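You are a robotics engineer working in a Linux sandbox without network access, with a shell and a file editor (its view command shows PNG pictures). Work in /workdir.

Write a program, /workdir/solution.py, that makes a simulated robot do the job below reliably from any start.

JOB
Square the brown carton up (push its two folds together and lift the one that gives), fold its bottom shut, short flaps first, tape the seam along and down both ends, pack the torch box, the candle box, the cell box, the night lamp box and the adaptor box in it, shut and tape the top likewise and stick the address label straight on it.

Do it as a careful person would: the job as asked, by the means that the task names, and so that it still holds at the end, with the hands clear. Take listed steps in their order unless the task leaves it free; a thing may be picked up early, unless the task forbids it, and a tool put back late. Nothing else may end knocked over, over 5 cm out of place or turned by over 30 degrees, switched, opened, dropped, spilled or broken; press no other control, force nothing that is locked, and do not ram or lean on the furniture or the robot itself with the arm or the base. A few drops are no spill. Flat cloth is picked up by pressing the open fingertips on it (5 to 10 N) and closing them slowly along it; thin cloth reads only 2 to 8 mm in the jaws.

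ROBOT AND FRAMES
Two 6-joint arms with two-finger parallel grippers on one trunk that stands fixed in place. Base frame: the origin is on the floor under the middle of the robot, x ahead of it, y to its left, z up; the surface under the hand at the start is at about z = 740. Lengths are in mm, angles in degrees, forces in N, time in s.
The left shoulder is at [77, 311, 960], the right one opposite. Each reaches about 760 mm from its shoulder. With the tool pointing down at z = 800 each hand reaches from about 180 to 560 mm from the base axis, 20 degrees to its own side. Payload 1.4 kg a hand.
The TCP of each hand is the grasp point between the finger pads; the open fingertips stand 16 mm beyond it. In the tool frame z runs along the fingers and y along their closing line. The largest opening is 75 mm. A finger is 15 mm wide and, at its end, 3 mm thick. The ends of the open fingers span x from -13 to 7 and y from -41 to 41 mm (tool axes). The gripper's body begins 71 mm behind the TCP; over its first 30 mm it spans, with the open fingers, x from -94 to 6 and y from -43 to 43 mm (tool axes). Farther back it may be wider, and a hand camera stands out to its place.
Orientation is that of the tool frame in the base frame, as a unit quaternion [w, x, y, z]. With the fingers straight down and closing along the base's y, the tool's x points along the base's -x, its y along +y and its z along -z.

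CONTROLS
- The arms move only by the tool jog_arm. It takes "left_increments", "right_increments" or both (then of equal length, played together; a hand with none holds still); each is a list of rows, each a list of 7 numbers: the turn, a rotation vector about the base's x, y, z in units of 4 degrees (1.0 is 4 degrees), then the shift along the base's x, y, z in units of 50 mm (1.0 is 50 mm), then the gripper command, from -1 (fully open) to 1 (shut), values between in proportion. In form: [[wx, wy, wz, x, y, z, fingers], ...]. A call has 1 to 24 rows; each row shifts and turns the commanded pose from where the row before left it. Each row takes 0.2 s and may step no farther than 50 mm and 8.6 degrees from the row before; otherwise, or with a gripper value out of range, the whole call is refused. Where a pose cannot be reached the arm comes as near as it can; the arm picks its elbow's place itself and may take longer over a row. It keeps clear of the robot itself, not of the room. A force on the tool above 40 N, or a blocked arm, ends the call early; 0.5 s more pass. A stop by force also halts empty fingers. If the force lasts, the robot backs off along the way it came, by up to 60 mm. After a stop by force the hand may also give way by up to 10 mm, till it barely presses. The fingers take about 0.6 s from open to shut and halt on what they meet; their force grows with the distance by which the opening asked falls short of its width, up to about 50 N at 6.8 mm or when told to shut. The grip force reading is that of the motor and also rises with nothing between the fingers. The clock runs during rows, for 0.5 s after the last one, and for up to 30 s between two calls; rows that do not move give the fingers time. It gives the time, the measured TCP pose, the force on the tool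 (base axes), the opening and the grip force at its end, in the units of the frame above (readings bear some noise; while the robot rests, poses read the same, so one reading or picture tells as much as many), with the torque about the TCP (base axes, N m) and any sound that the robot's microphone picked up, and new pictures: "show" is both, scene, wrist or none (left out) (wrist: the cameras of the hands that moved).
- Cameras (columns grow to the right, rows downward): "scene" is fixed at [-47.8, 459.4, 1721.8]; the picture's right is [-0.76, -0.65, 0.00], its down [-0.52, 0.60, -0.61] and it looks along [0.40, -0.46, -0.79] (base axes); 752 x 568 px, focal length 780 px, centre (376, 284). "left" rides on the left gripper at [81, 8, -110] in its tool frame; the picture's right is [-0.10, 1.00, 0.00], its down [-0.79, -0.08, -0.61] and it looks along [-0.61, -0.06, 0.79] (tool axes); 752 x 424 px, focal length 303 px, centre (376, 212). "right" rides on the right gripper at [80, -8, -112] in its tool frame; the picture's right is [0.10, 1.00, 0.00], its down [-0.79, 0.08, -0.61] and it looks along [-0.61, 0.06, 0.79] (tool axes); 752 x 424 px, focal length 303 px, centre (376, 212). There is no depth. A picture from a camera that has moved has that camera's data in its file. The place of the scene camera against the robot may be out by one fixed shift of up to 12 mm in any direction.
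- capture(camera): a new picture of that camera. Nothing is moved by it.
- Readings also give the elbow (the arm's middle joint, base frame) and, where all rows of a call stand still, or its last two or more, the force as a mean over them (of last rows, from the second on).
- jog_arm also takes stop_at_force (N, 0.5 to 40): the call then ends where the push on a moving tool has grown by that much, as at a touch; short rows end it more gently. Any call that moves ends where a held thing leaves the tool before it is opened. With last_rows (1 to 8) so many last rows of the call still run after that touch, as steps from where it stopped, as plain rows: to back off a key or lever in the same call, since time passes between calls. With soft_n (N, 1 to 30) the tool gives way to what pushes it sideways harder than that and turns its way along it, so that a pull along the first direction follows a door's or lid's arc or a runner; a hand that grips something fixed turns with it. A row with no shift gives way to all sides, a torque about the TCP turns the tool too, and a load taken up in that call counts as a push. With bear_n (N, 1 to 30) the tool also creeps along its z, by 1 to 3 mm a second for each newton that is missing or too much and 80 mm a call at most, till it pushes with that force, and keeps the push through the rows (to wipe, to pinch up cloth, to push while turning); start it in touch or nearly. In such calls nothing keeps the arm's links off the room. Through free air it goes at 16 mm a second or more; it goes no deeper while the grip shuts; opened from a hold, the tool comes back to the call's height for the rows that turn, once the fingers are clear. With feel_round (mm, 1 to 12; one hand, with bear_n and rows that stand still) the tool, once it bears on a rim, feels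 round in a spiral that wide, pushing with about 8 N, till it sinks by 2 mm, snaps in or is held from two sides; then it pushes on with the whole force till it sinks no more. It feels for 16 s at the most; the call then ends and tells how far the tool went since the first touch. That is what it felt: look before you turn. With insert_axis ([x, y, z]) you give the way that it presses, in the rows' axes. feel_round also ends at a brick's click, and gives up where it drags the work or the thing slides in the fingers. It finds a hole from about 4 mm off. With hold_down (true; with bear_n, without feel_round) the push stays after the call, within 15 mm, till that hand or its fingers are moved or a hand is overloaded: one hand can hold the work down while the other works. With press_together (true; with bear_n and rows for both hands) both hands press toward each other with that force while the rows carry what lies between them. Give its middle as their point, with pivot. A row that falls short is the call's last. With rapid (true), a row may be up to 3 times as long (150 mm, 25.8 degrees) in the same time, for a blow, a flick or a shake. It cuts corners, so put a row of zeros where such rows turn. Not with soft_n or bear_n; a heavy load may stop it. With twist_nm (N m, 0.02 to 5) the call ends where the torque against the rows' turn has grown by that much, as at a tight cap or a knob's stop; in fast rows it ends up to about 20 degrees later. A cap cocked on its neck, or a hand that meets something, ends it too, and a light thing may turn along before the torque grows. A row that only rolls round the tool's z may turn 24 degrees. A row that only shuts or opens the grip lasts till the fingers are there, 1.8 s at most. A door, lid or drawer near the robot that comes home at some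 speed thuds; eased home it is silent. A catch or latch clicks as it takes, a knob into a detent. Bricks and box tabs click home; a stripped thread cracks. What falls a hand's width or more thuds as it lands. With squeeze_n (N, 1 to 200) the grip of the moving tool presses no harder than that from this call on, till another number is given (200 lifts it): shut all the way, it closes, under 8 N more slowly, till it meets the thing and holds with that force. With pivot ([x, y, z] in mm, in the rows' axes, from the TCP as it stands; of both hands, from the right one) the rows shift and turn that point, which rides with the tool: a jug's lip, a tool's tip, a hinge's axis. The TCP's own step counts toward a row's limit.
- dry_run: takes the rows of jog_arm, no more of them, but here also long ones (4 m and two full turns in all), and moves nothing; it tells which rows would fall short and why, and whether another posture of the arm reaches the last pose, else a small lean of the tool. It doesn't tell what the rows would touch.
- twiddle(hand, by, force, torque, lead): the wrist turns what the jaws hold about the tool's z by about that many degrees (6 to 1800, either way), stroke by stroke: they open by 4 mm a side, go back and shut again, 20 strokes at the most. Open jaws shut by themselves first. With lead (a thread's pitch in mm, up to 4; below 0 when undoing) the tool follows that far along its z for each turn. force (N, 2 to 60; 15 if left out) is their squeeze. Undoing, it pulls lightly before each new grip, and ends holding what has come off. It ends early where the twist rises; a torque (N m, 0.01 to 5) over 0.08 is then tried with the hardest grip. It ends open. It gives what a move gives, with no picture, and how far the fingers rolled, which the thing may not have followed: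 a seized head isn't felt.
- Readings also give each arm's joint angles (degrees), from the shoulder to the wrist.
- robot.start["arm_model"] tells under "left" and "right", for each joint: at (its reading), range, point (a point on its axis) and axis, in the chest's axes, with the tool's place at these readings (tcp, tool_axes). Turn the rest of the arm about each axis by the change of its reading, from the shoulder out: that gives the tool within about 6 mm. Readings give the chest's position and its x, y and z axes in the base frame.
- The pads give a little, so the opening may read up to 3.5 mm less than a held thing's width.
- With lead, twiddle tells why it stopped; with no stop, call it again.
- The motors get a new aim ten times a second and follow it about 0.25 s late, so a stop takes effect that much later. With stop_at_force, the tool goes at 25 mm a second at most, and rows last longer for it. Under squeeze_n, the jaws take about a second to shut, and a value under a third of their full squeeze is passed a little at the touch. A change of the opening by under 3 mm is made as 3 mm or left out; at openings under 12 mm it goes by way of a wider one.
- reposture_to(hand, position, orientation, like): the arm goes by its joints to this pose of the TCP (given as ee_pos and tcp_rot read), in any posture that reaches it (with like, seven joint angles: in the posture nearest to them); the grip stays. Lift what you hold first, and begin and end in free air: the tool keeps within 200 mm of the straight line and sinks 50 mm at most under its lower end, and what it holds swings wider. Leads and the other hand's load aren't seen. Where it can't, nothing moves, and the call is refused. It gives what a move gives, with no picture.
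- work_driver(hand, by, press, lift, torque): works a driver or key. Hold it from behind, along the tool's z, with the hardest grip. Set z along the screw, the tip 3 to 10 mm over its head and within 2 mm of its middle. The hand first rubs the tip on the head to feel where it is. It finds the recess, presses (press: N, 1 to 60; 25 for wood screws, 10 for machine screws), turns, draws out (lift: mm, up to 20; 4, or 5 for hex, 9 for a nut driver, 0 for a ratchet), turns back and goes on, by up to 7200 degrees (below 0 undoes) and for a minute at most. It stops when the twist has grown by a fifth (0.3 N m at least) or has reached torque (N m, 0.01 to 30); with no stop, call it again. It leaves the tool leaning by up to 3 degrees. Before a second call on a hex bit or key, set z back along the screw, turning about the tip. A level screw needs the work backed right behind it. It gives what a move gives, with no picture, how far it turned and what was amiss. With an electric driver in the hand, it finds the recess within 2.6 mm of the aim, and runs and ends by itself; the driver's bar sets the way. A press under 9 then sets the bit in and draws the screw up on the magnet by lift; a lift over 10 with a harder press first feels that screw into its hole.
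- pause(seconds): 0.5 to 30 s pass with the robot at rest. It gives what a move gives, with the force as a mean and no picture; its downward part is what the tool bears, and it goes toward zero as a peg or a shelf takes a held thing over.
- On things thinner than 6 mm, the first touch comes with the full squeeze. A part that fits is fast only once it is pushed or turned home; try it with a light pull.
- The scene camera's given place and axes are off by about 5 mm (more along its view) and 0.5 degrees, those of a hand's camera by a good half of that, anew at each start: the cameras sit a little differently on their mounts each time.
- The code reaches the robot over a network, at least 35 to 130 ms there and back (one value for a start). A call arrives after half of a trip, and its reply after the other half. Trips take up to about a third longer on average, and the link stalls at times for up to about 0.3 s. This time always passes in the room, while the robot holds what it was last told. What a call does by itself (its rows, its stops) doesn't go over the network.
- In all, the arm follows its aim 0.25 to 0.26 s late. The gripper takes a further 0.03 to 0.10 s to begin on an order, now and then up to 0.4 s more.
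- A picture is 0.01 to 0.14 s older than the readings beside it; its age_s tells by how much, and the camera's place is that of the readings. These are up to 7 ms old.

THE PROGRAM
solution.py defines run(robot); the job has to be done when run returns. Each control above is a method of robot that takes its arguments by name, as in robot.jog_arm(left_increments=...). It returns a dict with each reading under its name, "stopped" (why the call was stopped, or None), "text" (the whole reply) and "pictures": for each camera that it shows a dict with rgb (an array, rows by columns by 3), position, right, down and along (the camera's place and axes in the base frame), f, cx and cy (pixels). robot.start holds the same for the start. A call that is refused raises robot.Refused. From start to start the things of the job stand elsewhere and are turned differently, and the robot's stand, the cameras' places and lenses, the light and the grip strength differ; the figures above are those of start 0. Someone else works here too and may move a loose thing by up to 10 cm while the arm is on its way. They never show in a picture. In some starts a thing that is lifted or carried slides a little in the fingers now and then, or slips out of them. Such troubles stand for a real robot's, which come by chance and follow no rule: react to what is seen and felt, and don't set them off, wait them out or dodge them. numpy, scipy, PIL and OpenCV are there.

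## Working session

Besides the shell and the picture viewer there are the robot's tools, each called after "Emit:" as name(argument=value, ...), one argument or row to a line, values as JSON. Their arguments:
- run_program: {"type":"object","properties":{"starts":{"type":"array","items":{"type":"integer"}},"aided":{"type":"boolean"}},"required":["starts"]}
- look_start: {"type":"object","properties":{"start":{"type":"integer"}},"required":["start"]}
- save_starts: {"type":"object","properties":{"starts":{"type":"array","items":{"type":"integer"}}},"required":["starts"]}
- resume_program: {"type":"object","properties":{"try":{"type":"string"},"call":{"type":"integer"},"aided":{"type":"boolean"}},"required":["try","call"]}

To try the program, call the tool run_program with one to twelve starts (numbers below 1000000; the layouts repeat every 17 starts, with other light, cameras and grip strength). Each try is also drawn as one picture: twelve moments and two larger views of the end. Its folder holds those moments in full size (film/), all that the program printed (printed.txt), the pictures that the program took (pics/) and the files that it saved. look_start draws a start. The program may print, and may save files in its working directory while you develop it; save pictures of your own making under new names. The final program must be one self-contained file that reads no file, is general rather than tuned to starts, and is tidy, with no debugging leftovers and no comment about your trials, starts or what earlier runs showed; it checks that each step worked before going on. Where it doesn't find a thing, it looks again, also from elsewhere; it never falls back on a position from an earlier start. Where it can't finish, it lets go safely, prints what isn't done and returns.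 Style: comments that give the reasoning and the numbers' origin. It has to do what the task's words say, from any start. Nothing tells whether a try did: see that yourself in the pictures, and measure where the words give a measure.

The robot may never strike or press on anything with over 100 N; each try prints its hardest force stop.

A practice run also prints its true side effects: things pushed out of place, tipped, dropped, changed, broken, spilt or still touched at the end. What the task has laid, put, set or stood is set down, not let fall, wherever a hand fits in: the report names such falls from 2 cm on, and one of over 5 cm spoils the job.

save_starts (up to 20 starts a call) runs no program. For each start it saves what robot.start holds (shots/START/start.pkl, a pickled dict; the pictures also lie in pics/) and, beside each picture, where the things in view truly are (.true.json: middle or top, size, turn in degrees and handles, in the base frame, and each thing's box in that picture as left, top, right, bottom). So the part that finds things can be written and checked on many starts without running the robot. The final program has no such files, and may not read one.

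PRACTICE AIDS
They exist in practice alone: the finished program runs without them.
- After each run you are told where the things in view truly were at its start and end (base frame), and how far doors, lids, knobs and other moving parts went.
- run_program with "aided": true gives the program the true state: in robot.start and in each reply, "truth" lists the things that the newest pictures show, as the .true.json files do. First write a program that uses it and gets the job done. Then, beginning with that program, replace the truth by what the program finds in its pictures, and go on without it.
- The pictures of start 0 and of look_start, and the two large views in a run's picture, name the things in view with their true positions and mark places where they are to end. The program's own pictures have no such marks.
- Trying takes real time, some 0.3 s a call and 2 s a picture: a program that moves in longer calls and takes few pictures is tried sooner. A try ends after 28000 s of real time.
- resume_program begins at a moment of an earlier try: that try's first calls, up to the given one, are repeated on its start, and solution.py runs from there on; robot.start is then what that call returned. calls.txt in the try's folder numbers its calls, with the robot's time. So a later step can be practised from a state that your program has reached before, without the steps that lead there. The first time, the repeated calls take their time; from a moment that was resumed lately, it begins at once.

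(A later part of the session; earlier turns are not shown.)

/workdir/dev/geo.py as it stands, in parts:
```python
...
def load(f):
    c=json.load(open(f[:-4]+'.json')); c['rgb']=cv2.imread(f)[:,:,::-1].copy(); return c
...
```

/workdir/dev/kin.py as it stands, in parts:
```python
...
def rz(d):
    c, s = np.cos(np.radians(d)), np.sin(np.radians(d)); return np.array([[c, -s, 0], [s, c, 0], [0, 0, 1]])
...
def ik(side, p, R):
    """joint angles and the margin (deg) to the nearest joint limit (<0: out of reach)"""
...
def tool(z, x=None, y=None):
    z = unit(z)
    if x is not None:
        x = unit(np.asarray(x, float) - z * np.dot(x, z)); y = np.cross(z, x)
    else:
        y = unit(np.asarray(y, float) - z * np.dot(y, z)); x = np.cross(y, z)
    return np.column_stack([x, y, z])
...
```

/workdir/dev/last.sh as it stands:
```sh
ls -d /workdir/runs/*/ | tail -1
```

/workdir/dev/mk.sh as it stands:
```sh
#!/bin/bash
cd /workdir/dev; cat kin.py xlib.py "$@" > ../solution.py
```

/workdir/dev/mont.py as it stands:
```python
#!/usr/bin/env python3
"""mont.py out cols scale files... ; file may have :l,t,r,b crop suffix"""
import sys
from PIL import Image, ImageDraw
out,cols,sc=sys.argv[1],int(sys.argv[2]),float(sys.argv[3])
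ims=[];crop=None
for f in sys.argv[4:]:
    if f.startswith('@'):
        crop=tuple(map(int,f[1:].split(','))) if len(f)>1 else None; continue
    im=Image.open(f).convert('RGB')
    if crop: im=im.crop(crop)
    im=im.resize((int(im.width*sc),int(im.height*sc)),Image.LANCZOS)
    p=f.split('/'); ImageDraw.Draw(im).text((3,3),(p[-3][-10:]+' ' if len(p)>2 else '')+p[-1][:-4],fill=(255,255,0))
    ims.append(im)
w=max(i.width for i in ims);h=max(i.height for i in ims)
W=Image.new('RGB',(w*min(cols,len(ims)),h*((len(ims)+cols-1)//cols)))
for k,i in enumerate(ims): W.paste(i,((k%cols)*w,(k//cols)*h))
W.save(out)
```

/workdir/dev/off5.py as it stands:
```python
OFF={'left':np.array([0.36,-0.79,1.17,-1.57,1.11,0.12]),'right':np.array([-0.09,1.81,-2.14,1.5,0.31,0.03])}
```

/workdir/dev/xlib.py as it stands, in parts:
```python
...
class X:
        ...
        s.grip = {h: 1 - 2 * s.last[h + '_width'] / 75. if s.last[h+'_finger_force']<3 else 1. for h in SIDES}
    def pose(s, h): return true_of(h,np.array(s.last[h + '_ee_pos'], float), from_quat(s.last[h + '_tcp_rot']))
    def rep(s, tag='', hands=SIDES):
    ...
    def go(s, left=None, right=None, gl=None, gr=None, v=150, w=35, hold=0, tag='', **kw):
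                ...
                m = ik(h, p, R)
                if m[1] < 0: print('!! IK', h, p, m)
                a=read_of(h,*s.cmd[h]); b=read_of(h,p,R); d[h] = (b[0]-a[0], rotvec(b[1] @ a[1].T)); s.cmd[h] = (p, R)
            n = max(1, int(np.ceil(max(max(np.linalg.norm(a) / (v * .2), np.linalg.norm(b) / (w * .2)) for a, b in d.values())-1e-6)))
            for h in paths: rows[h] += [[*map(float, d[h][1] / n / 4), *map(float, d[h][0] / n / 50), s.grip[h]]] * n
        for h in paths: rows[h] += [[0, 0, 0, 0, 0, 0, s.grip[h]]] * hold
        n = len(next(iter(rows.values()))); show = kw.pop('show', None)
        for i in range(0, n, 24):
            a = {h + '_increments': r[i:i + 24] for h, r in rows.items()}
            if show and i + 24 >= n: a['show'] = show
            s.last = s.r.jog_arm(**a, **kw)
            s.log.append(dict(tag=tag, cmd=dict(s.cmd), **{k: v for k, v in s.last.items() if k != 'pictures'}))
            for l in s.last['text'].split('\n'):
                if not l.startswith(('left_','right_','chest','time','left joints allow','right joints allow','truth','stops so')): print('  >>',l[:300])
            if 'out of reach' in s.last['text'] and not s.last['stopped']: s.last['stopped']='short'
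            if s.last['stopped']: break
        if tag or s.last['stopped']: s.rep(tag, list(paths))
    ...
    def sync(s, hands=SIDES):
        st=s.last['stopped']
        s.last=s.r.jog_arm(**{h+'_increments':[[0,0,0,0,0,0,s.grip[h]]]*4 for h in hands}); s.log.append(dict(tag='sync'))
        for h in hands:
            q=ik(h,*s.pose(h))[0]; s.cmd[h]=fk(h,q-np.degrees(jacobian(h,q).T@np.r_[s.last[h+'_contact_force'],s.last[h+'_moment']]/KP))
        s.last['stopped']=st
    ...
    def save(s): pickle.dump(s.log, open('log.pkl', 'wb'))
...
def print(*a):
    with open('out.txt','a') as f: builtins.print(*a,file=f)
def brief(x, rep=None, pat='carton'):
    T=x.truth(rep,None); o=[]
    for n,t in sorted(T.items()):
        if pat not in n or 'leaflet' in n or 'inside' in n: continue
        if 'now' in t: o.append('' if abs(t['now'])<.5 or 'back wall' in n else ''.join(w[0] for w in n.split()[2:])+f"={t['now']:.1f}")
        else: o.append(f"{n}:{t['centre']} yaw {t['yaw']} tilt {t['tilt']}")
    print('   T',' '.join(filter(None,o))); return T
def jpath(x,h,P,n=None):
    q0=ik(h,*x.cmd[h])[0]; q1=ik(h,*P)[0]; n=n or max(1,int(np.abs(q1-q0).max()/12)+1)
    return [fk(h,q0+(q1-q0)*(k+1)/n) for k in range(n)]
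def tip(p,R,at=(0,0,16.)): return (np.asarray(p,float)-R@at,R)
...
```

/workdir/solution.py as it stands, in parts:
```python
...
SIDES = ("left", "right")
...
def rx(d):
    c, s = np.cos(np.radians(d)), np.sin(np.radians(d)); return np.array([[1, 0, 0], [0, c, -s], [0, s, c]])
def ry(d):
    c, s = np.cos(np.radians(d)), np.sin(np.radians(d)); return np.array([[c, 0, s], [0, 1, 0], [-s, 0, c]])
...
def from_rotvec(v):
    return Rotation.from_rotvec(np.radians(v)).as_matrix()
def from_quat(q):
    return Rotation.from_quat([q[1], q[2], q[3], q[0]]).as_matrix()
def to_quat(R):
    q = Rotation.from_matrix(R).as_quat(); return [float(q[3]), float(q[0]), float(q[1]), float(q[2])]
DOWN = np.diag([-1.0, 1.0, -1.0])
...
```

View /tmp/m.png

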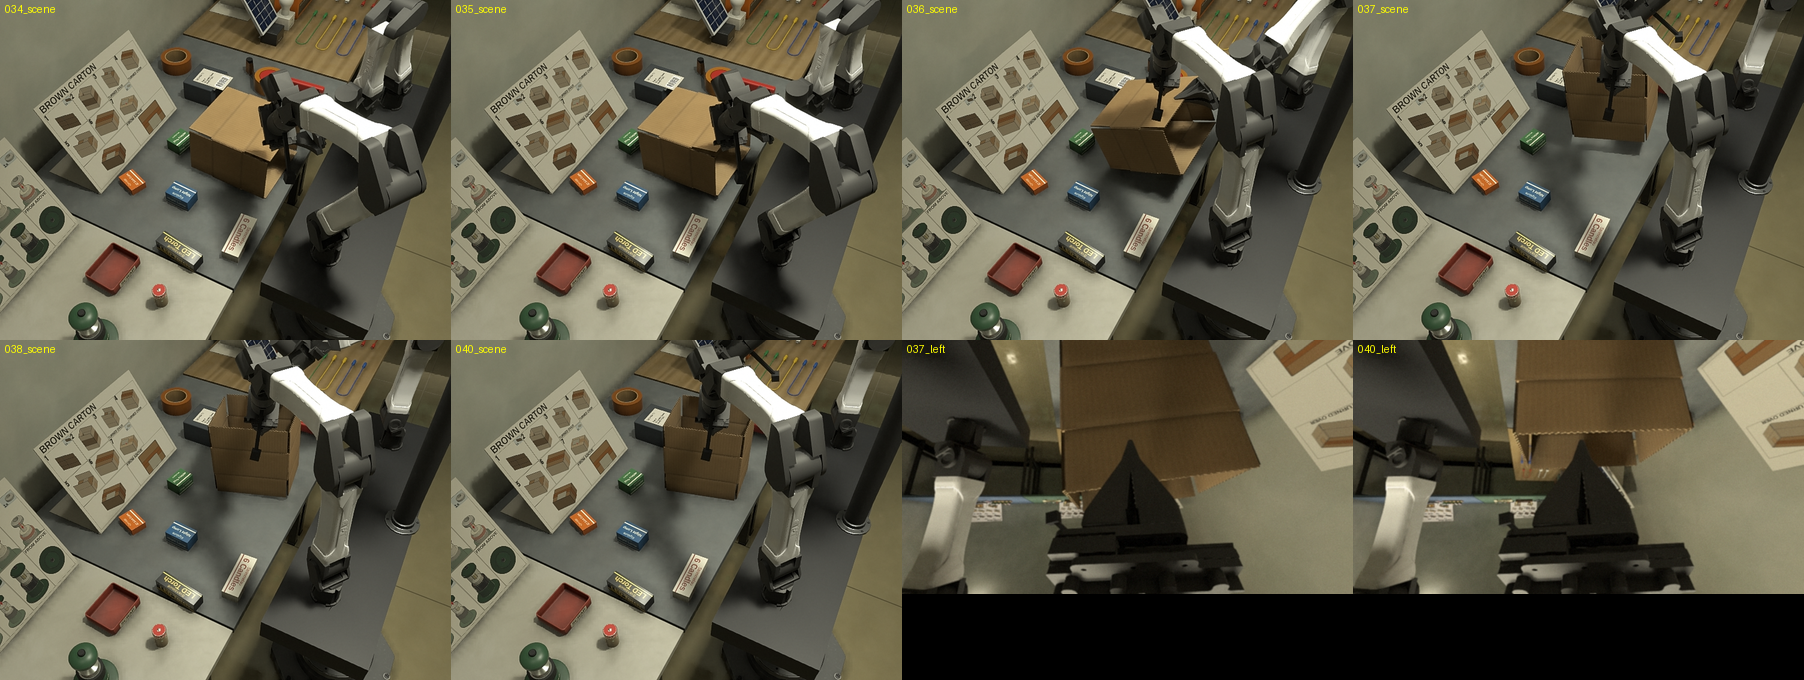

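```bash
cd /workdir
cat > dev/e12.py <<'E'
def run(robot):
    x = X(robot);x.sync()
    c=np.array([407.5,-82.5,917.]); A=rz(15)
    W=lambda a,b,z: c+A@[a,b,z]
    RR=tool(A@[.5,.1,-.85],x=A@[-1,0,0]);RL=tool(A@[0,-.45,-.89],x=A@[-1,0,0])
    def arc(s,t,r=52):
        t=np.radians(t);return tip(W(s*(116-r*np.sin(t)),-10*(s>0),-4+r*np.cos(t)+3),RL if s>0 else RR,(-3,0,16))
    x.go(right=jpath(x,'right',tip(W(-150,0,120),RR)),left=jpath(x,'left',tip(W(145,0,120),RL)),gr=0,gl=0)
    x.go(right=tip(W(-150,0,50),RR),left=tip(W(145,0,50),RL),tag='start',show='both');brief(x)
    def fold(ts,**k): x.go(right=[arc(-1,t) for t in ts],left=[arc(1,t) for t in ts],v=60,show='both',**k);brief(x)
    fold((0,20,45),tag='45');fold((70,90),tag='90');fold((60,30,0,-20))
    fold((20,45,70,90),tag='90');robot.pause(seconds=10);fold((90,),tag='90');fold((60,30,0))
    fold((20,45,70,90,110,135),tag='135');robot.pause(seconds=5);fold((110,90,60,30))
    x.save()
E
dev/mk.sh off5.py e12.py; tail -1 runs/015_start5/calls.txt
```

```text
31 63.7 s jog_arm
```

Emit:
resume_program(
  try="015_start5",
  call=31,
  aided=true,
)

```text
start 5: the program ran to its end; ended at 104 s after 13 calls; force stops 0; side effects: parcel front bottom is still touched; picture: runs/016_start5/film.png
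truly, at the start (base frame, mm): brown carton middle [410.0, 35.0, 742.0], turned -90.0 degrees; torch box middle [402.0, 399.0, 759.0], turned -8.0 degrees; brown carton inside top [365.0, 35.0, 818.0], turned -90.0 degrees; candle box middle [284.0, 288.0, 755.0], turned 93.0 degrees; cell box middle [648.0, 256.0, 752.0], turned -21.0 degrees; night lamp box middle [490.0, 240.0, 760.0], turned -4.0 degrees; adaptor box middle [606.0, 55.0, 760.0], turned -100.0 degrees; address label middle [630.0, -210.0, 815.0], turned -90.0 degrees; brown carton back bottom flap middle [321.0, -115.0, 751.0], turned to 0.0 degrees (shut 90.0, open 0.0); brown carton front bottom flap middle [321.0, 35.0, 742.0], turned to 0.0 degrees (shut 90.0, open 0.0); brown carton left bottom flap middle [325.0, 70.0, 748.0], turned to 0.0 degrees (shut 90.0, open 0.0); brown carton back wall middle [410.0, -115.0, 751.0], turned to 178.0 degrees (shut 90.0, open 0.0); brown carton left wall middle [410.0, 70.0, 748.0], turned to 2.0 degrees (shut 90.0, open 0.0); brown carton back top flap middle [499.0, -115.0, 751.0], turned to 0.0 degrees (shut 90.0, open 0.0); brown carton front top flap middle [499.0, 35.0, 742.0], turned to 0.0 degrees (shut 90.0, open 0.0); brown carton left top flap middle [495.0, 70.0, 748.0], turned to 0.0 degrees (shut 90.0, open 0.0)
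truly, at the end (base frame, mm): brown carton middle [441.0, -4.0, 866.0], turned -164.0 degrees; torch box middle [402.0, 399.0, 759.0], turned -8.0 degrees; brown carton inside top [462.0, -77.0, 912.0], turned -164.0 degrees; candle box middle [284.0, 288.0, 755.0], turned 93.0 degrees; cell box middle [648.0, 256.0, 752.0], turned -21.0 degrees; night lamp box middle [490.0, 240.0, 760.0], turned -4.0 degrees; adaptor box middle [606.0, 55.0, 760.0], turned -100.0 degrees; address label middle [630.0, -210.0, 815.0], turned -90.0 degrees; brown carton front bottom flap middle [441.0, -3.0, 955.0], turned to 0.4 degrees (shut 90.0, open 0.0); brown carton right bottom flap middle [357.0, -107.0, 951.0], turned to 12.5 degrees (shut 90.0, open 0.0); brown carton right wall middle [349.0, -110.0, 867.0], turned to 85.9 degrees (shut 90.0, open 0.0); brown carton back bottom flap middle [473.0, -153.0, 957.0], turned to -0.8 degrees (shut 90.0, open 0.0); brown carton left bottom flap middle [564.0, -47.0, 952.0], turned to 0.2 degrees (shut 90.0, open 0.0); brown carton back wall middle [473.0, -154.0, 868.0], turned to 94.1 degrees (shut 90.0, open 0.0); brown carton left wall middle [564.0, -48.0, 867.0], turned to 85.9 degrees (shut 90.0, open 0.0); brown carton right top flap middle [350.0, -110.0, 782.0], turned to 0.0 degrees (shut 90.0, open 0.0)
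truly, parts that move: brown carton back bottom flap turns from 90 (shut) to 0 (open) degrees: 0 at the start, -7.1 to 0.1 on the way, -0.8 at the end; brown carton front bottom flap turns from 90 (shut) to 0 (open) degrees: 0 at the start, -0.1 to 6.1 on the way, 0.4 at the end; brown carton left bottom flap turns from 90 (shut) to 0 (open) degrees: 0 at the start, -1.3 to 1.4 on the way, 0.2 at the end; brown carton back wall turns from 90 (shut) to 0 (open) degrees: 178 at the start, 45 to 178 on the way, 94.1 at the end; brown carton left wall turns from 90 (shut) to 0 (open) degrees: 2 at the start, 2 to 135 on the way, 85.9 at the end; brown carton back top flap turns from 90 (shut) to 0 (open) degrees: 0 at the start, 0 to 0.1 on the way, 0.1 at the end; brown carton front top flap turns from 90 (shut) to 0 (open) degrees: 0 at the start, 0 to 1.4 on the way, 0 at the end; brown carton left top flap turns from 90 (shut) to 0 (open) degrees: 0 at the start, 0 to 0 on the way, -0 at the end
```

```bash
cd /workdir; D=$(dev/last.sh); cat $D/out.txt; python3 dev/mont.py /tmp/m.png 4 0.6 $(ls $D/pics/*_scene.png | tail -9|sed -n '1p;3p;8p;9p') $(ls $D/pics/*_right.png | tail -9|sed -n '1p;3p;8p;9p')
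```

```text
!! IK left [ 473.6   -2.  1003.8] (array([26.5, 59.5, 13.8, 88.2, 70.3, 44.8]), np.float64(-7.999998792581731))
!! IK left [545.7 -38.  981.3] (array([26.5, 65.5, 13.8, 82.2, 70.3, 44.8]), np.float64(-69.11883235400694))
#3 start l p 480,-14,977 e -66,24,-4 -7,0,-1 F -4,2,6 w 0.0 
#3 start r p 243,-127,964 e -12,-2,-17 -1,5,1 F 1,1,2 w 0.0 
   T brown carton:[399.0, -7.0, 868.0] yaw -165.0 tilt 90 lbf=-1.3 lw=83.0 rbf=0.5 rw=83.0
!! IK left [517.4 -55.9 982.3] (array([29.5, 64.6, 13.8, 82.1, 71.2, 47.8]), np.float64(-53.24984733759129))
!! IK left [500.2 -60.5 979.1] (array([30.8, 64.4, 13.8, 81.9, 71.7, 49.1]), np.float64(-40.04688577938282))
!! IK left [481.9 -65.5 967. ] (array([32.3, 64.9, 13.8, 80.9, 72.2, 50.6]), np.float64(-22.493662667127296))
#4 45 l p 457,-51,963 e -25,14,-5 -5,1,0 F 2,1,1 w 0.0 
#4 45 r p 303,-112,946 e -18,-5,-19 -2,6,1 F -4,-1,0 w 0.0 
   T brown carton:[420.0, -6.0, 866.0] yaw -165.0 tilt 90 lbf=0.5 lw=83.8 rbf=3.8 rw=83.8
!! IK left [470.2 -68.6 948.1] (array([33.3, 62.8, 21.2, 75.3, 72.5, 51.5]), np.float64(-0.5209161648973186))
#5 90 l p 471,-66,958 e 4,3,28 -8,-4,0 F 0,1,8 w 0.0 
#5 90 r p 325,-100,922 e -11,3,-6 0,4,1 F -3,-1,6 w 0.0 
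   T brown carton:[431.0, -4.0, 866.0] yaw -169.0 tilt 90 fbf=2.8 lbf=1.4 lw=89.3 rbf=19.3 rw=89.3
!! IK left [473.9 -67.6 956.3] (array([33. , 65.7, 13.8, 79.9, 72.4, 51.2]), np.float64(-12.6852142638445))
!! IK left [492.3 -62.7 975.3] (array([31.5, 64.5, 13.8, 81.6, 71.9, 49.7]), np.float64(-33.00953416322284))
!! IK left [517.4 -55.9 982.3] (array([29.5, 64.6, 13.8, 82.1, 71.2, 47.8]), np.float64(-53.24984733759129))
!! IK left [534.5 -51.3 979.1] (array([28.3, 65.5, 13.8, 81.6, 70.8, 46.5]), np.float64(-64.07891297706567))
   T brown carton:[438.0, 10.0, 874.0] yaw -167.0 tilt 84 fbf=0.6 lbf=1.2 lw=88.9 rbf=6.0 rw=88.9
!! IK left [500.2 -60.5 979.1] (array([30.8, 64.4, 13.8, 81.9, 71.7, 49.1]), np.float64(-40.04688577938282))
!! IK left [481.9 -65.5 967. ] (array([32.3, 64.9, 13.8, 80.9, 72.2, 50.6]), np.float64(-22.493662667127296))
!! IK left [470.2 -68.6 948.1] (array([33.3, 62.8, 21.2, 75.3, 72.5, 51.5]), np.float64(-0.5209161648973186))
#7 90 l p 467,-64,956 e 0,5,25 -7,-3,0 F 2,1,8 w 0.0 
#7 90 r p 328,-102,924 e -8,2,-4 0,3,1 F -2,-1,6 w 0.0 
   T brown carton:[435.0, -8.0, 866.0] yaw -167.0 tilt 90 fbf=3.0 lbf=1.2 lw=88.4 rbf=15.3 rw=88.4
#8 90 l p 467,-65,955 e 0,5,25 -7,-3,0 F 1,0,9 w 0.0 
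#8 90 r p 329,-102,924 e -7,1,-4 0,3,1 F -2,0,6 w 0.0 
   T brown carton:[436.0, -8.0, 866.0] yaw -167.0 tilt 90 fbf=3.0 lbf=1.2 lw=88.4 rbf=15.7 rw=88.4
!! IK left [473.9 -67.6 956.3] (array([33. , 65.7, 13.8, 79.9, 72.4, 51.2]), np.float64(-12.6852142638445))
!! IK left [492.3 -62.7 975.3] (array([31.5, 64.5, 13.8, 81.6, 71.9, 49.7]), np.float64(-33.00953416322284))
!! IK left [517.4 -55.9 982.3] (array([29.5, 64.6, 13.8, 82.1, 71.2, 47.8]), np.float64(-53.24984733759129))
   T brown carton:[434.0, 9.0, 866.0] yaw -168.0 tilt 86 lw=88.0 rbf=6.0 rw=88.0
!! IK left [500.2 -60.5 979.1] (array([30.8, 64.4, 13.8, 81.9, 71.7, 49.1]), np.float64(-40.04688577938282))
!! IK left [481.9 -65.5 967. ] (array([32.3, 64.9, 13.8, 80.9, 72.2, 50.6]), np.float64(-22.493662667127296))
!! IK left [470.2 -68.6 948.1] (array([33.3, 62.8, 21.2, 75.3, 72.5, 51.5]), np.float64(-0.5209161648973186))
#10 135 l p 484,-71,957 e 2,-5,64 -10,-5,0 F -2,2,14 w 0.0 
#10 135 r p 330,-103,894 e 9,4,2 1,0,0 F -1,-3,7 w 0.0 
   T brown carton:[447.0, -8.0, 866.0] yaw -167.0 tilt 90 bbf=-0.7 fbf=6.1 lw=82.9 rbf=26.4 rw=82.9
!! IK left [473.9 -67.6 956.3] (array([33. , 65.7, 13.8, 79.9, 72.4, 51.2]), np.float64(-12.6852142638445))
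!! IK left [492.3 -62.7 975.3] (array([31.5, 64.5, 13.8, 81.6, 71.9, 49.7]), np.float64(-33.00953416322284))
   T brown carton:[441.0, -4.0, 866.0] yaw -164.0 tilt 89 bbf=-0.8 lw=85.9 rbf=12.5 rw=85.9
```

View /tmp/m.png

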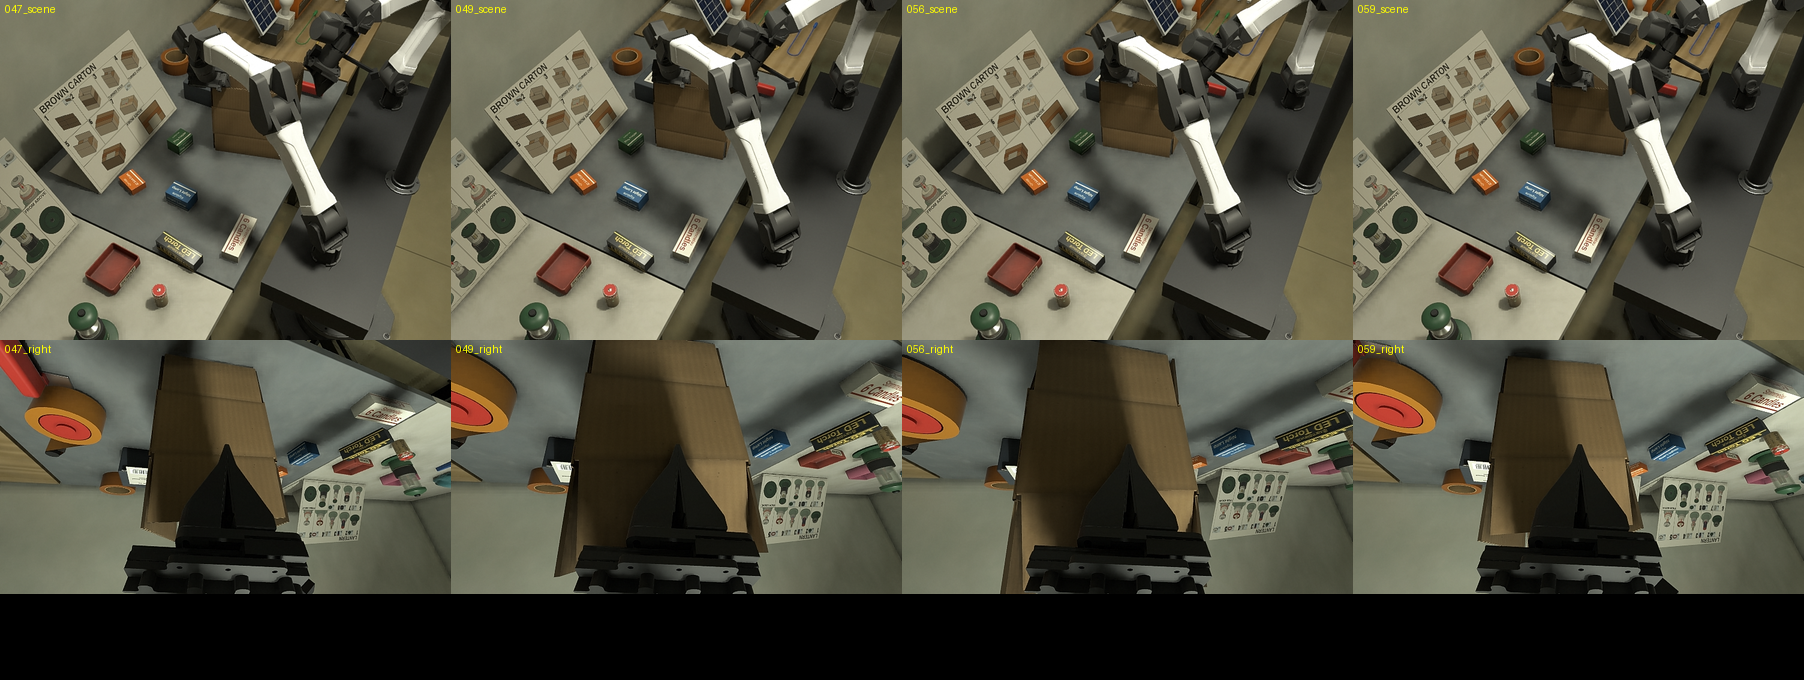

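```bash
cd /workdir; cat > dev/fake.py <<'E'
"""offline stub: runs solution.py with a robot that just follows; usage fake.py RUN (start state = last log entry)"""
import sys,pickle,runpy,os,numpy as np
sys.path.insert(0,'/workdir/dev');from kin import *
L=[l for l in pickle.load(open(f'/workdir/runs/{sys.argv[1]}/log.pkl','rb')) if 'text' in l]
class R:
    class Refused(Exception): pass
    def __init__(s): s.start=dict(L[-1]);s.s=dict(s.start);s.s['text']='time';s.s['stopped']=None
    def jog_arm(s,**k):
        for h in SIDES:
            for r in k.get(h+'_increments',[]):
                s.s[h+'_ee_pos']=np.array(s.s[h+'_ee_pos'])+np.array(r[3:6])*50;s.s[h+'_tcp_rot']=to_quat(from_rotvec(np.array(r[:3])*4)@from_quat(s.s[h+'_tcp_rot']))
        return dict(s.s)
    def reposture_to(s,hand,position,orientation,**k): s.s[hand+'_ee_pos']=position;s.s[hand+'_tcp_rot']=orientation;return dict(s.s)
    def pause(s,**k): return dict(s.s)
os.chdir('/tmp');open('out.txt','w');runpy.run_path('/workdir/solution.py')['run'](R());print(''.join(l for l in open('out.txt') if '!!' in l)[:1500] or 'IK fine')
E
cat >> dev/xlib.py <<'E'
def anchor(x,hands=SIDES):
    for h in hands:
        P=x.pose(h);t=x.last['time'];x.last=x.r.reposture_to(hand=h,position=list(x.last[h+'_ee_pos']),orientation=list(x.last[h+'_tcp_rot']),like=list(x.last[h+'_joint angles']));x.cmd[h]=P;x.log.append(dict(tag='anchor'))
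E
cat > dev/e12.py <<'E'
def run(robot):
    x = X(robot);anchor(x)
    c=np.array([407.5,-82.5,917.]); A=rz(15)
    W=lambda a,b,z: c+A@[a,b,z]
    RR=tool(A@[.45,.2,-.85],x=A@[-1,0,0])
    def hold(t,r=60): M=A@rx(-t);return (W(-9,77,0)+M@[0,0,r],M@ry(-10)@DOWN)
    def arc(s,t,r=52,R=RR):
        t=np.radians(t);return tip(W(s*(116-r*np.sin(t)),-10,-4+r*np.cos(t)+3),R,(-3,0,16))
    x.go(right=jpath(x,'right',tip(W(-170,-30,110),RR)),gr=0,gl=50,tag='a')
    x.go(left=[(hold(0,110)[0],hold(20)[1]),(hold(0)[0],hold(20)[1])],tag='b');x.go(left=hold(15),gl=0,hold=4);x.go(left=hold(30),v=40,tag='held',show='scene');brief(x)
    def fold(s,ts,R=RR,**k): x.go(right=[arc(s,t,R=R) for t in ts],left=x.cmd['left'],v=60,show='both',**k);brief(x)
    fold(-1,(-45,0,20,45),tag='45');fold(-1,(70,90),tag='90');fold(-1,(60,30,0,-20))
    fold(-1,(20,45,70,90),tag='90');robot.pause(seconds=10);fold(-1,(60,30,0))
    fold(-1,(20,45,70,90,110,135),tag='135');robot.pause(seconds=5);fold(-1,(110,90,60,30))
    x.save()
E
dev/mk.sh off5.py e12.py; python3 dev/fake.py 015_start5
```

```text
Traceback (most recent call last):
  File "/workdir/dev/fake.py", line 15, in <module>
    os.chdir('/tmp');open('out.txt','w');runpy.run_path('/workdir/solution.py')['run'](R());print(''.join(l for l in open('out.txt') if '!!' in l)[:1500] or 'IK fine')
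                                         ~~~~~~~~~~~~~~~~~~~~~~~~~~~~~~~~~~~~~~~~~~~~~^^^^^
  File "/workdir/solution.py", line 187, in run
    x.go(right=jpath(x,'right',tip(W(-170,-30,110),RR)),gr=0,gl=50,tag='a')
    ~~~~^^^^^^^^^^^^^^^^^^^^^^^^^^^^^^^^^^^^^^^^^^^^^^^^^^^^^^^^^^^^^^^^^^^
  File "/workdir/solution.py", line 117, in go
    s.log.append(dict(tag=tag, cmd=dict(s.cmd), **{k: v for k, v in s.last.items() if k != 'pictures'}))
                 ~~~~^^^^^^^^^^^^^^^^^^^^^^^^^^^^^^^^^^^^^^^^^^^^^^^^^^^^^^^^^^^^^^^^^^^^^^^^^^^^^^^^^^
TypeError: dict() got multiple values for keyword argument 'tag'
```

```bash
cd /workdir; sed -i "s/s.start=dict(L\[-1\])/s.start={k:v for k,v in L[-1].items() if k not in ('tag','cmd')}/" dev/fake.py; python3 dev/fake.py 015_start5
```

```text
IK fine
```

Emit:
resume_program(
  try="015_start5",
  call=31,
  aided=true,
)

```text
start 5: the program ran to its end; ended at 108 s after 15 calls; force stops 0; side effects: parcel front bottom is still touched; parcel back bottom is still touched; picture: runs/017_start5/film.png
truly, at the start (base frame, mm): brown carton middle [410.0, 35.0, 742.0], turned -90.0 degrees; torch box middle [402.0, 399.0, 759.0], turned -8.0 degrees; brown carton inside top [365.0, 35.0, 818.0], turned -90.0 degrees; candle box middle [284.0, 288.0, 755.0], turned 93.0 degrees; cell box middle [648.0, 256.0, 752.0], turned -21.0 degrees; night lamp box middle [490.0, 240.0, 760.0], turned -4.0 degrees; adaptor box middle [606.0, 55.0, 760.0], turned -100.0 degrees; address label middle [630.0, -210.0, 815.0], turned -90.0 degrees; brown carton back bottom flap middle [321.0, -115.0, 751.0], turned to 0.0 degrees (shut 90.0, open 0.0); brown carton front bottom flap middle [321.0, 35.0,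 742.0], turned to 0.0 degrees (shut 90.0, open 0.0); brown carton left bottom flap middle [325.0, 70.0, 748.0], turned to 0.0 degrees (shut 90.0, open 0.0); brown carton back wall middle [410.0, -115.0, 751.0], turned to 178.0 degrees (shut 90.0, open 0.0); brown carton left wall middle [410.0, 70.0, 748.0], turned to 2.0 degrees (shut 90.0, open 0.0); brown carton back top flap middle [499.0, -115.0, 751.0], turned to 0.0 degrees (shut 90.0, open 0.0); brown carton front top flap middle [499.0, 35.0, 742.0], turned to 0.0 degrees (shut 90.0, open 0.0); brown carton left top flap middle [495.0, 70.0, 748.0], turned to 0.0 degrees (shut 90.0, open 0.0)
truly, at the end (base frame, mm): brown carton middle [400.0, -17.0, 861.0], turned -164.0 degrees; torch box middle [402.0, 399.0, 759.0], turned -8.0 degrees; brown carton inside top [414.0, -67.0, 933.0], turned -164.0 degrees; candle box middle [284.0, 288.0, 755.0], turned 93.0 degrees; cell box middle [648.0, 256.0, 752.0], turned -21.0 degrees; night lamp box middle [490.0, 240.0, 760.0], turned -4.0 degrees; adaptor box middle [606.0, 55.0, 760.0], turned -100.0 degrees; address label middle [630.0, -210.0, 815.0], turned -90.0 degrees; brown carton front bottom flap middle [389.0, 19.0, 942.0], turned to -2.6 degrees (shut 90.0, open 0.0); brown carton right bottom flap middle [319.0, -76.0, 970.0], turned to 1.5 degrees (shut 90.0, open 0.0); brown carton right wall middle [327.0, -110.0, 892.0], turned to 102.4 degrees (shut 90.0, open 0.0); brown carton back bottom flap middle [459.0, -105.0, 1003.0], turned to 0.5 degrees (shut 90.0, open 0.0); brown carton right top flap middle [337.0, -144.0, 815.0], turned to 0.0 degrees (shut 90.0, open 0.0); brown carton back wall middle [469.0, -140.0, 923.0], turned to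 77.6 degrees (shut 90.0, open 0.0); brown carton left bottom flap middle [532.0, -14.0, 969.0], turned to -0.3 degrees (shut 90.0, open 0.0); brown carton front top flap middle [410.0, -53.0, 781.0], turned to 1.3 degrees (shut 90.0, open 0.0)
truly, parts that move: brown carton back bottom flap turns from 90 (shut) to 0 (open) degrees: 0 at the start, -0.1 to 0.5 on the way, 0.5 at the end; brown carton front bottom flap turns from 90 (shut) to 0 (open) degrees: 0 at the start, -7.5 to 1.1 on the way, -2.6 at the end; brown carton left bottom flap turns from 90 (shut) to 0 (open) degrees: 0 at the start, -0.3 to 0 on the way, -0.3 at the end; brown carton back wall turns from 90 (shut) to 0 (open) degrees: 178 at the start, 60.9 to 178 on the way, 77.6 at the end; brown carton left wall turns from 90 (shut) to 0 (open) degrees: 2 at the start, 2 to 91.1 on the way, 91.1 at the end; brown carton back top flap turns from 90 (shut) to 0 (open) degrees: 0 at the start, 0 to 0 on the way, 0 at the end; brown carton front top flap turns from 90 (shut) to 0 (open) degrees: 0 at the start, 0 to 1.5 on the way, 1.3 at the end; brown carton left top flap turns from 90 (shut) to 0 (open) degrees: 0 at the start, 0 to 0 on the way, 0 at the end
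```

```bash
cd /workdir; D=$(dev/last.sh); cat $D/out.txt; sed -n 31,35p $D/calls.txt; python3 dev/mont.py /tmp/m.png 4 0.6 $(ls $D/pics/*_scene.png | tail -8|sed -n '1p;3p;7p;8p') $(ls $D/pics/*_right.png | tail -7|sed -n '1p;2p;6p;7p')
```

```text
#3 a l p 348,52,1048 e 0,0,0 0,0,0 F 1,0,1 w 50.1 
#3 a r p 249,-159,1043 e 4,2,2 0,-1,0 F 2,0,2 w 0.0 
#4 b l p 381,-10,977 e 2,1,0 0,0,0 F 4,-2,2 w 50.1 
#6 held l p 370,21,960 e -2,3,-9 2,1,0 F 4,-2,0 w 2.6 
   T brown carton:[398.0, -19.0, 862.0] yaw -164.0 tilt 68 fbf=-5.1 lw=82.4 rbf=0.5 rw=82.4
#7 45 l p 369,23,958 e -2,4,-11 2,1,0 F 2,-1,0 w 2.6 
#7 45 r p 320,-118,965 e -4,0,0 0,0,0 F -3,-2,-1 w 0.0 
   T brown carton:[397.0, -17.0, 860.0] yaw -164.0 tilt 69 fbf=-6.0 rbf=1.9 rw=104.8
#8 90 l p 369,23,958 e -2,5,-11 2,1,0 F 3,-2,1 w 2.6 
#8 90 r p 343,-108,939 e 4,6,10 1,-1,0 F -1,1,2 w 0.0 
   T brown carton:[398.0, -15.0, 860.0] yaw -164.0 tilt 71 fbf=-7.4 ftf=1.1 rbf=2.9 rw=118.3
   T brown carton:[399.0, -17.0, 861.0] yaw -164.0 tilt 68 fbf=-4.8 lw=89.1 rbf=1.5 rw=89.1
#10 90 l p 369,23,958 e -2,5,-11 2,1,0 F 3,-1,1 w 2.6 
#10 90 r p 343,-108,939 e 3,6,10 1,-2,0 F -1,1,3 w 0.0 
   T brown carton:[398.0, -14.0, 860.0] yaw -164.0 tilt 71 fbf=-7.5 ftf=1.5 rbf=3.0 rw=118.0
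   T brown carton:[399.0, -16.0, 860.0] yaw -164.0 tilt 68 fbf=-4.7 lw=91.1 rbf=1.5 rw=91.1
#12 135 l p 370,24,958 e -2,5,-11 2,1,1 F 2,-1,0 w 2.6 
#12 135 r p 326,-116,896 e 1,2,4 0,0,0 F 0,0,2 w 0.0 
   T brown carton:[399.0, -15.0, 860.0] yaw -164.0 tilt 68 bbf=0.5 fbf=-5.0 ftf=1.3 rbf=2.2 rw=119.1
   T brown carton:[400.0, -17.0, 861.0] yaw -164.0 tilt 66 bbf=0.5 fbf=-2.6 ftf=1.3 rbf=1.5 rw=102.4
31 63.7 s jog_arm
32 64.5 s reposture_to
33 65.2 s reposture_to
34 67.0 s jog_arm
35 70.6 s jog_arm
```

View /tmp/m.png

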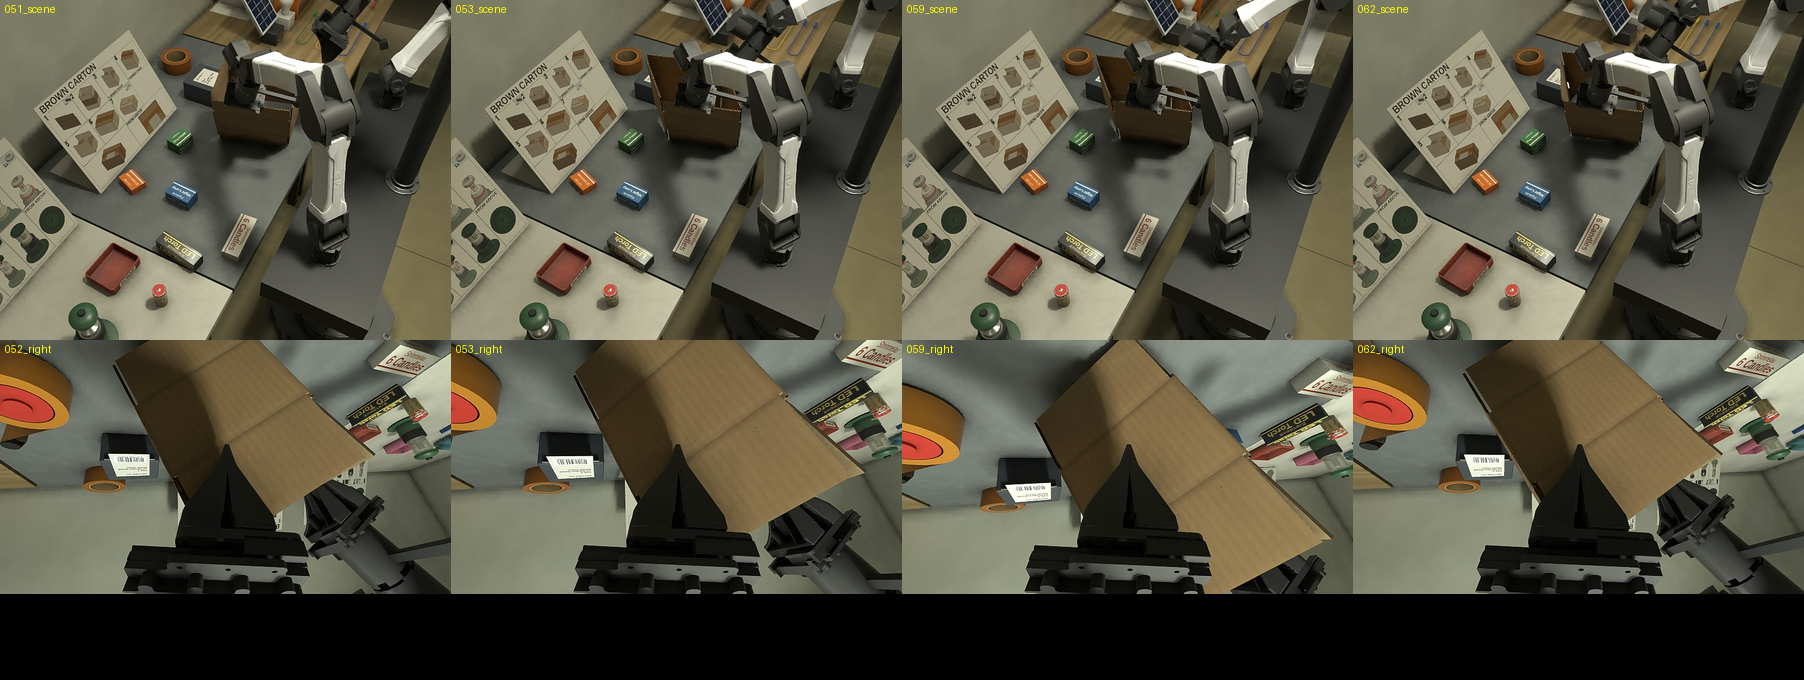

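```bash
cd /workdir
cat > dev/e13.py <<'E'
def run(robot):
    x = X(robot);anchor(x)
    c=np.array([410,17,740.]);A=rz(1);th=np.radians(88.6)
    W=lambda a,b,z: c+A@[a,b,z]
    U=np.array([[0,1,0],[0,0,-1],[-1,0,0]])
    al=40;R0=rz(al)@tool([1,0,0],y=[0,0,1]);R0=max((R0,R0@rz(180)),key=lambda R:ik('right',[400,-150,980],rz(15)@U@R)[1])
    g=np.array([-115,-150*np.cos(th),150*np.sin(th)+4])
    x.go(right=(x.cmd['right'][0]+[-50,0,60],x.cmd['right'][1]),left=tip([380,260,1040],DOWN))
    x.go(right=jpath(x,'right',(W(-175,-50,230),A@ry(20)@R0)),gr=60)
    x.go(right=[(W(-175,-50,165),A@ry(20)@R0),(W(*g),A@ry(20)@R0)],tag='at',show='scene');brief(x)
    x.go(right=(W(*g)+[8,0,25],A@ry(15)@R0),gr=0,v=30,hold=3,tag='pinch')
    F=rz(80)@U;o=np.array([385,-10,740+126.])+F@(g-[0,0,77])
    x.go(right=(W(*g)+[30,0,130],A@ry(25)@R0))
    x.go(right=jpath(x,'right',(o+[0,0,60],F@R0)))
    x.go(right=(o+[0,0,0],F@R0),v=40,tag='down')
    x.go(gr=40,hold=3);x.go(right=(o+[0,0,60],F@R0),show='scene');T=brief(x)
    A=rz(80);c=np.array([385,-10,917.])
    if abs(T['brown carton']['yaw']+100)<10: A=rz(T['brown carton']['yaw']+180);c=np.array(T['brown carton']['centre'])+A@[9,-77,51]
    RR=tool(A@[.35,-.2,-.9],x=A@[-1,0,0]);RL=tool(A@[-.35,-.2,-.9],x=A@[1,0,0])
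    def arc(s,t,r=52):
        t=np.radians(t);return tip(W(s*(116-r*np.sin(t)),-10,-4+r*np.cos(t)+3),RL if s>0 else RR,(-3,0,16))
    x.go(right=jpath(x,'right',tip(W(-165,0,110),RR)),left=jpath(x,'left',tip(W(165,0,110),RL)),gr=0,gl=0)
    x.go(right=tip(W(-165,0,50),RR),left=tip(W(165,0,50),RL),tag='start',show='scene');brief(x)
    def fold(ts,**k): x.go(right=[arc(-1,t) for t in ts],left=[arc(1,t) for t in ts],v=60,show='both',**k);brief(x)
    fold((0,20,45),tag='45');fold((70,90),tag='90');fold((60,30,0,-20))
    fold((20,45,70,90));robot.pause(seconds=10);fold((60,30,0))
    fold((20,45,70,90,110,135),tag='135');robot.pause(seconds=5);fold((110,90,60,30))
    x.save()
E
dev/mk.sh off5.py e13.py; python3 dev/fake.py 015_start5
```

```text
!! IK left [ 380.  260. 1056.] (array([ 6.3, 25.5, 55.3, 99.1, 90. ,  6.3]), np.float64(-11.123505106929343))
!! IK left [ 381.8  251.4 1053.4] (array([ 8. , 23.8, 58.2, 96. , 87.7, -4.4]), np.float64(-8.012797743457796))
!! IK left [ 384.7  242.3 1050.6] (array([  9.8,  22.1,  61. ,  92.9,  85.4, -15.2]), np.float64(-4.902090379986163))
!! IK left [ 388.6  232.3 1047.8] (array([ 11.5,  20.4,  63.8,  89.8,  83.2, -25.9]), np.float64(-1.791383016514672))
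```

```bash
cd /workdir; sed -i 's/left=tip(\[380,260,1040\],DOWN)/left=tip([400,260,1020],ry(-20)@DOWN)/' dev/e13.py; dev/mk.sh off5.py e13.py; python3 dev/fake.py 015_start5
```

```text
IK fine
```

Emit:
resume_program(
  try="014_start5",
  call=22,
  aided=true,
)

```text
start 5: the program ran to its end; ended at 105 s after 23 calls; force stops 0; side effects: parcel left bottom is still touched; parcel right bottom is still touched; picture: runs/018_start5/film.png
truly, at the start (base frame, mm): brown carton middle [410.0, 35.0, 742.0], turned -90.0 degrees; torch box middle [402.0, 399.0, 759.0], turned -8.0 degrees; brown carton inside top [365.0, 35.0, 818.0], turned -90.0 degrees; candle box middle [284.0, 288.0, 755.0], turned 93.0 degrees; cell box middle [648.0, 256.0, 752.0], turned -21.0 degrees; night lamp box middle [490.0, 240.0, 760.0], turned -4.0 degrees; adaptor box middle [606.0, 55.0, 760.0], turned -100.0 degrees; address label middle [630.0, -210.0, 815.0], turned -90.0 degrees; brown carton back bottom flap middle [321.0, -115.0, 751.0], turned to 0.0 degrees (shut 90.0, open 0.0); brown carton front bottom flap middle [321.0, 35.0, 742.0], turned to 0.0 degrees (shut 90.0, open 0.0); brown carton left bottom flap middle [325.0, 70.0, 748.0], turned to 0.0 degrees (shut 90.0, open 0.0); brown carton back wall middle [410.0, -115.0, 751.0], turned to 178.0 degrees (shut 90.0, open 0.0); brown carton left wall middle [410.0, 70.0, 748.0], turned to 2.0 degrees (shut 90.0, open 0.0); brown carton back top flap middle [499.0, -115.0, 751.0], turned to 0.0 degrees (shut 90.0, open 0.0); brown carton front top flap middle [499.0, 35.0, 742.0], turned to 0.0 degrees (shut 90.0, open 0.0); brown carton left top flap middle [495.0, 70.0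, 748.0], turned to 0.0 degrees (shut 90.0, open 0.0)
truly, at the end (base frame, mm): brown carton middle [310.0, 32.0, 866.0], turned -92.0 degrees; torch box middle [402.0, 399.0, 759.0], turned -8.0 degrees; candle box middle [284.0, 288.0, 755.0], turned 93.0 degrees; cell box middle [648.0, 256.0, 752.0], turned -21.0 degrees; night lamp box middle [490.0, 240.0, 760.0], turned -4.0 degrees; adaptor box middle [606.0, 55.0, 760.0], turned -100.0 degrees; address label middle [630.0, -210.0, 815.0], turned -90.0 degrees; brown carton right bottom flap middle [383.0, -88.0, 949.0], turned to 19.6 degrees (shut 90.0, open 0.0); brown carton left bottom flap middle [384.0, 106.0, 947.0], turned to 27.7 degrees (shut 90.0, open 0.0); brown carton right wall middle [380.0, -100.0, 866.0], turned to 76.0 degrees (shut 90.0, open 0.0); brown carton left wall middle [389.0, 123.0, 866.0], turned to 76.0 degrees (shut 90.0, open 0.0); brown carton back bottom flap middle [460.0, -9.0, 955.0], turned to -2.4 degrees (shut 90.0, open 0.0); brown carton front bottom flap middle [307.0, 32.0, 955.0], turned to -4.7 degrees (shut 90.0, open 0.0); brown carton back wall middle [458.0, -9.0, 866.0], turned to 104.0 degrees (shut 90.0, open 0.0); brown carton right top flap middle [380.0, -100.0, 782.0], turned to 0.0 degrees (shut 90.0, open 0.0); brown carton left top flap middle [389.0, 123.0, 782.0], turned to -0.0 degrees (shut 90.0, open 0.0)
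truly, parts that move: brown carton back bottom flap turns from 90 (shut) to 0 (open) degrees: 0 at the start, -8.4 to 1.4 on the way, -2.4 at the end; brown carton front bottom flap turns from 90 (shut) to 0 (open) degrees: 0 at the start, -5.6 to 0.1 on the way, -4.7 at the end; brown carton left bottom flap turns from 90 (shut) to 0 (open) degrees: 0 at the start, -0.3 to 37.1 on the way, 27.7 at the end; brown carton back wall turns from 90 (shut) to 0 (open) degrees: 178 at the start, 45 to 178 on the way, 104 at the end; brown carton left wall turns from 90 (shut) to 0 (open) degrees: 2 at the start, 2 to 135 on the way, 76 at the end; brown carton back top flap turns from 90 (shut) to 0 (open) degrees: 0 at the start, 0 to 0 on the way, -0 at the end; brown carton front top flap turns from 90 (shut) to 0 (open) degrees: 0 at the start, 0 to 0 on the way, 0 at the end; brown carton left top flap turns from 90 (shut) to 0 (open) degrees: 0 at the start, 0 to 0 on the way, -0 at the end
```

```bash
cd /workdir; D=$(dev/last.sh); cat $D/out.txt; python3 dev/mont.py /tmp/m.png 4 0.6 $(ls $D/pics/*_scene.png | tail -8|sed -n '1p;3p;7p;8p') $(ls $D/pics/*_right.png | tail -7|sed -n '1p;2p;6p;7p')
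```

```text
#6 at r p 294,11,896 e -1,0,2 1,0,0 F -2,-2,1 w 60.1 
   T brown carton:[410.0, 17.0, 742.0] yaw -89.0 tilt 0 lw=88.6 rbf=0.6 rw=88.6
#7 pinch r p 303,12,920 e 0,1,1 0,-1,0 F -1,1,-2 w 2.6 
#10 down r p 462,-25,984 e 2,2,3 1,-1,0 F 3,0,3 w 2.6 
   T brown carton:[310.0, 12.0, 866.0] yaw -100.0 tilt 90 bbf=1.4 lw=87.3 rbf=0.6 rw=87.3
#14 start l p 415,179,979 e 1,3,-2 1,1,1 F 3,-1,1 w 0.0 
#14 start r p 353,-159,981 e -2,1,-1 0,1,0 F 2,2,2 w 0.0 
   T brown carton:[310.0, 12.0, 866.0] yaw -100.0 tilt 90 bbf=1.4 lw=87.3 rbf=0.6 rw=87.3
#15 45 l p 415,108,975 e 6,15,9 2,-2,2 F -1,5,1 w 0.0 
#15 45 r p 377,-97,969 e -2,-17,3 -3,0,-1 F -1,-4,2 w 0.0 
   T brown carton:[319.0, 26.0, 866.0] yaw -99.0 tilt 90 bbf=0.6 lbf=22.7 lw=84.5 rbf=21.0 rw=84.5
#16 90 l p 426,109,947 e 19,31,18 5,-5,4 F 2,7,6 w 0.0 
#16 90 r p 374,-103,939 e -8,-38,9 -7,1,-3 F -3,-9,8 w 0.0 
   T brown carton:[320.0, 26.0, 866.0] yaw -99.0 tilt 90 fbf=-0.6 lbf=32.3 lw=84.3 rbf=29.4 rw=84.3
   T brown carton:[317.0, 24.0, 866.0] yaw -97.0 tilt 90 fbf=-1.0 lbf=13.4 lw=82.1 rbf=11.7 rw=82.1
   T brown carton:[319.0, 27.0, 866.0] yaw -97.0 tilt 90 bbf=-2.3 fbf=-2.9 lbf=32.2 lw=81.0 rbf=29.1 rw=81.0
   T brown carton:[318.0, 28.0, 866.0] yaw -96.0 tilt 90 bbf=-1.5 fbf=-1.5 lbf=16.6 lw=79.8 rbf=14.5 rw=79.8
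#20 135 l p 449,113,930 e 40,20,37 2,-10,5 F 4,6,9 w 0.0 
#20 135 r p 382,-108,926 e 3,-28,33 -4,-3,-4 F -5,-8,19 w 0.0 
   T brown carton:[332.0, 27.0, 866.0] yaw -96.0 tilt 90 bbf=-3.4 fbf=-5.3 lbf=36.8 lw=79.1 rbf=29.4 rw=79.1
   T brown carton:[310.0, 32.0, 866.0] yaw -92.0 tilt 90 bbf=-2.4 fbf=-4.8 lbf=27.8 lw=76.0 rbf=19.6 rw=76.0
```

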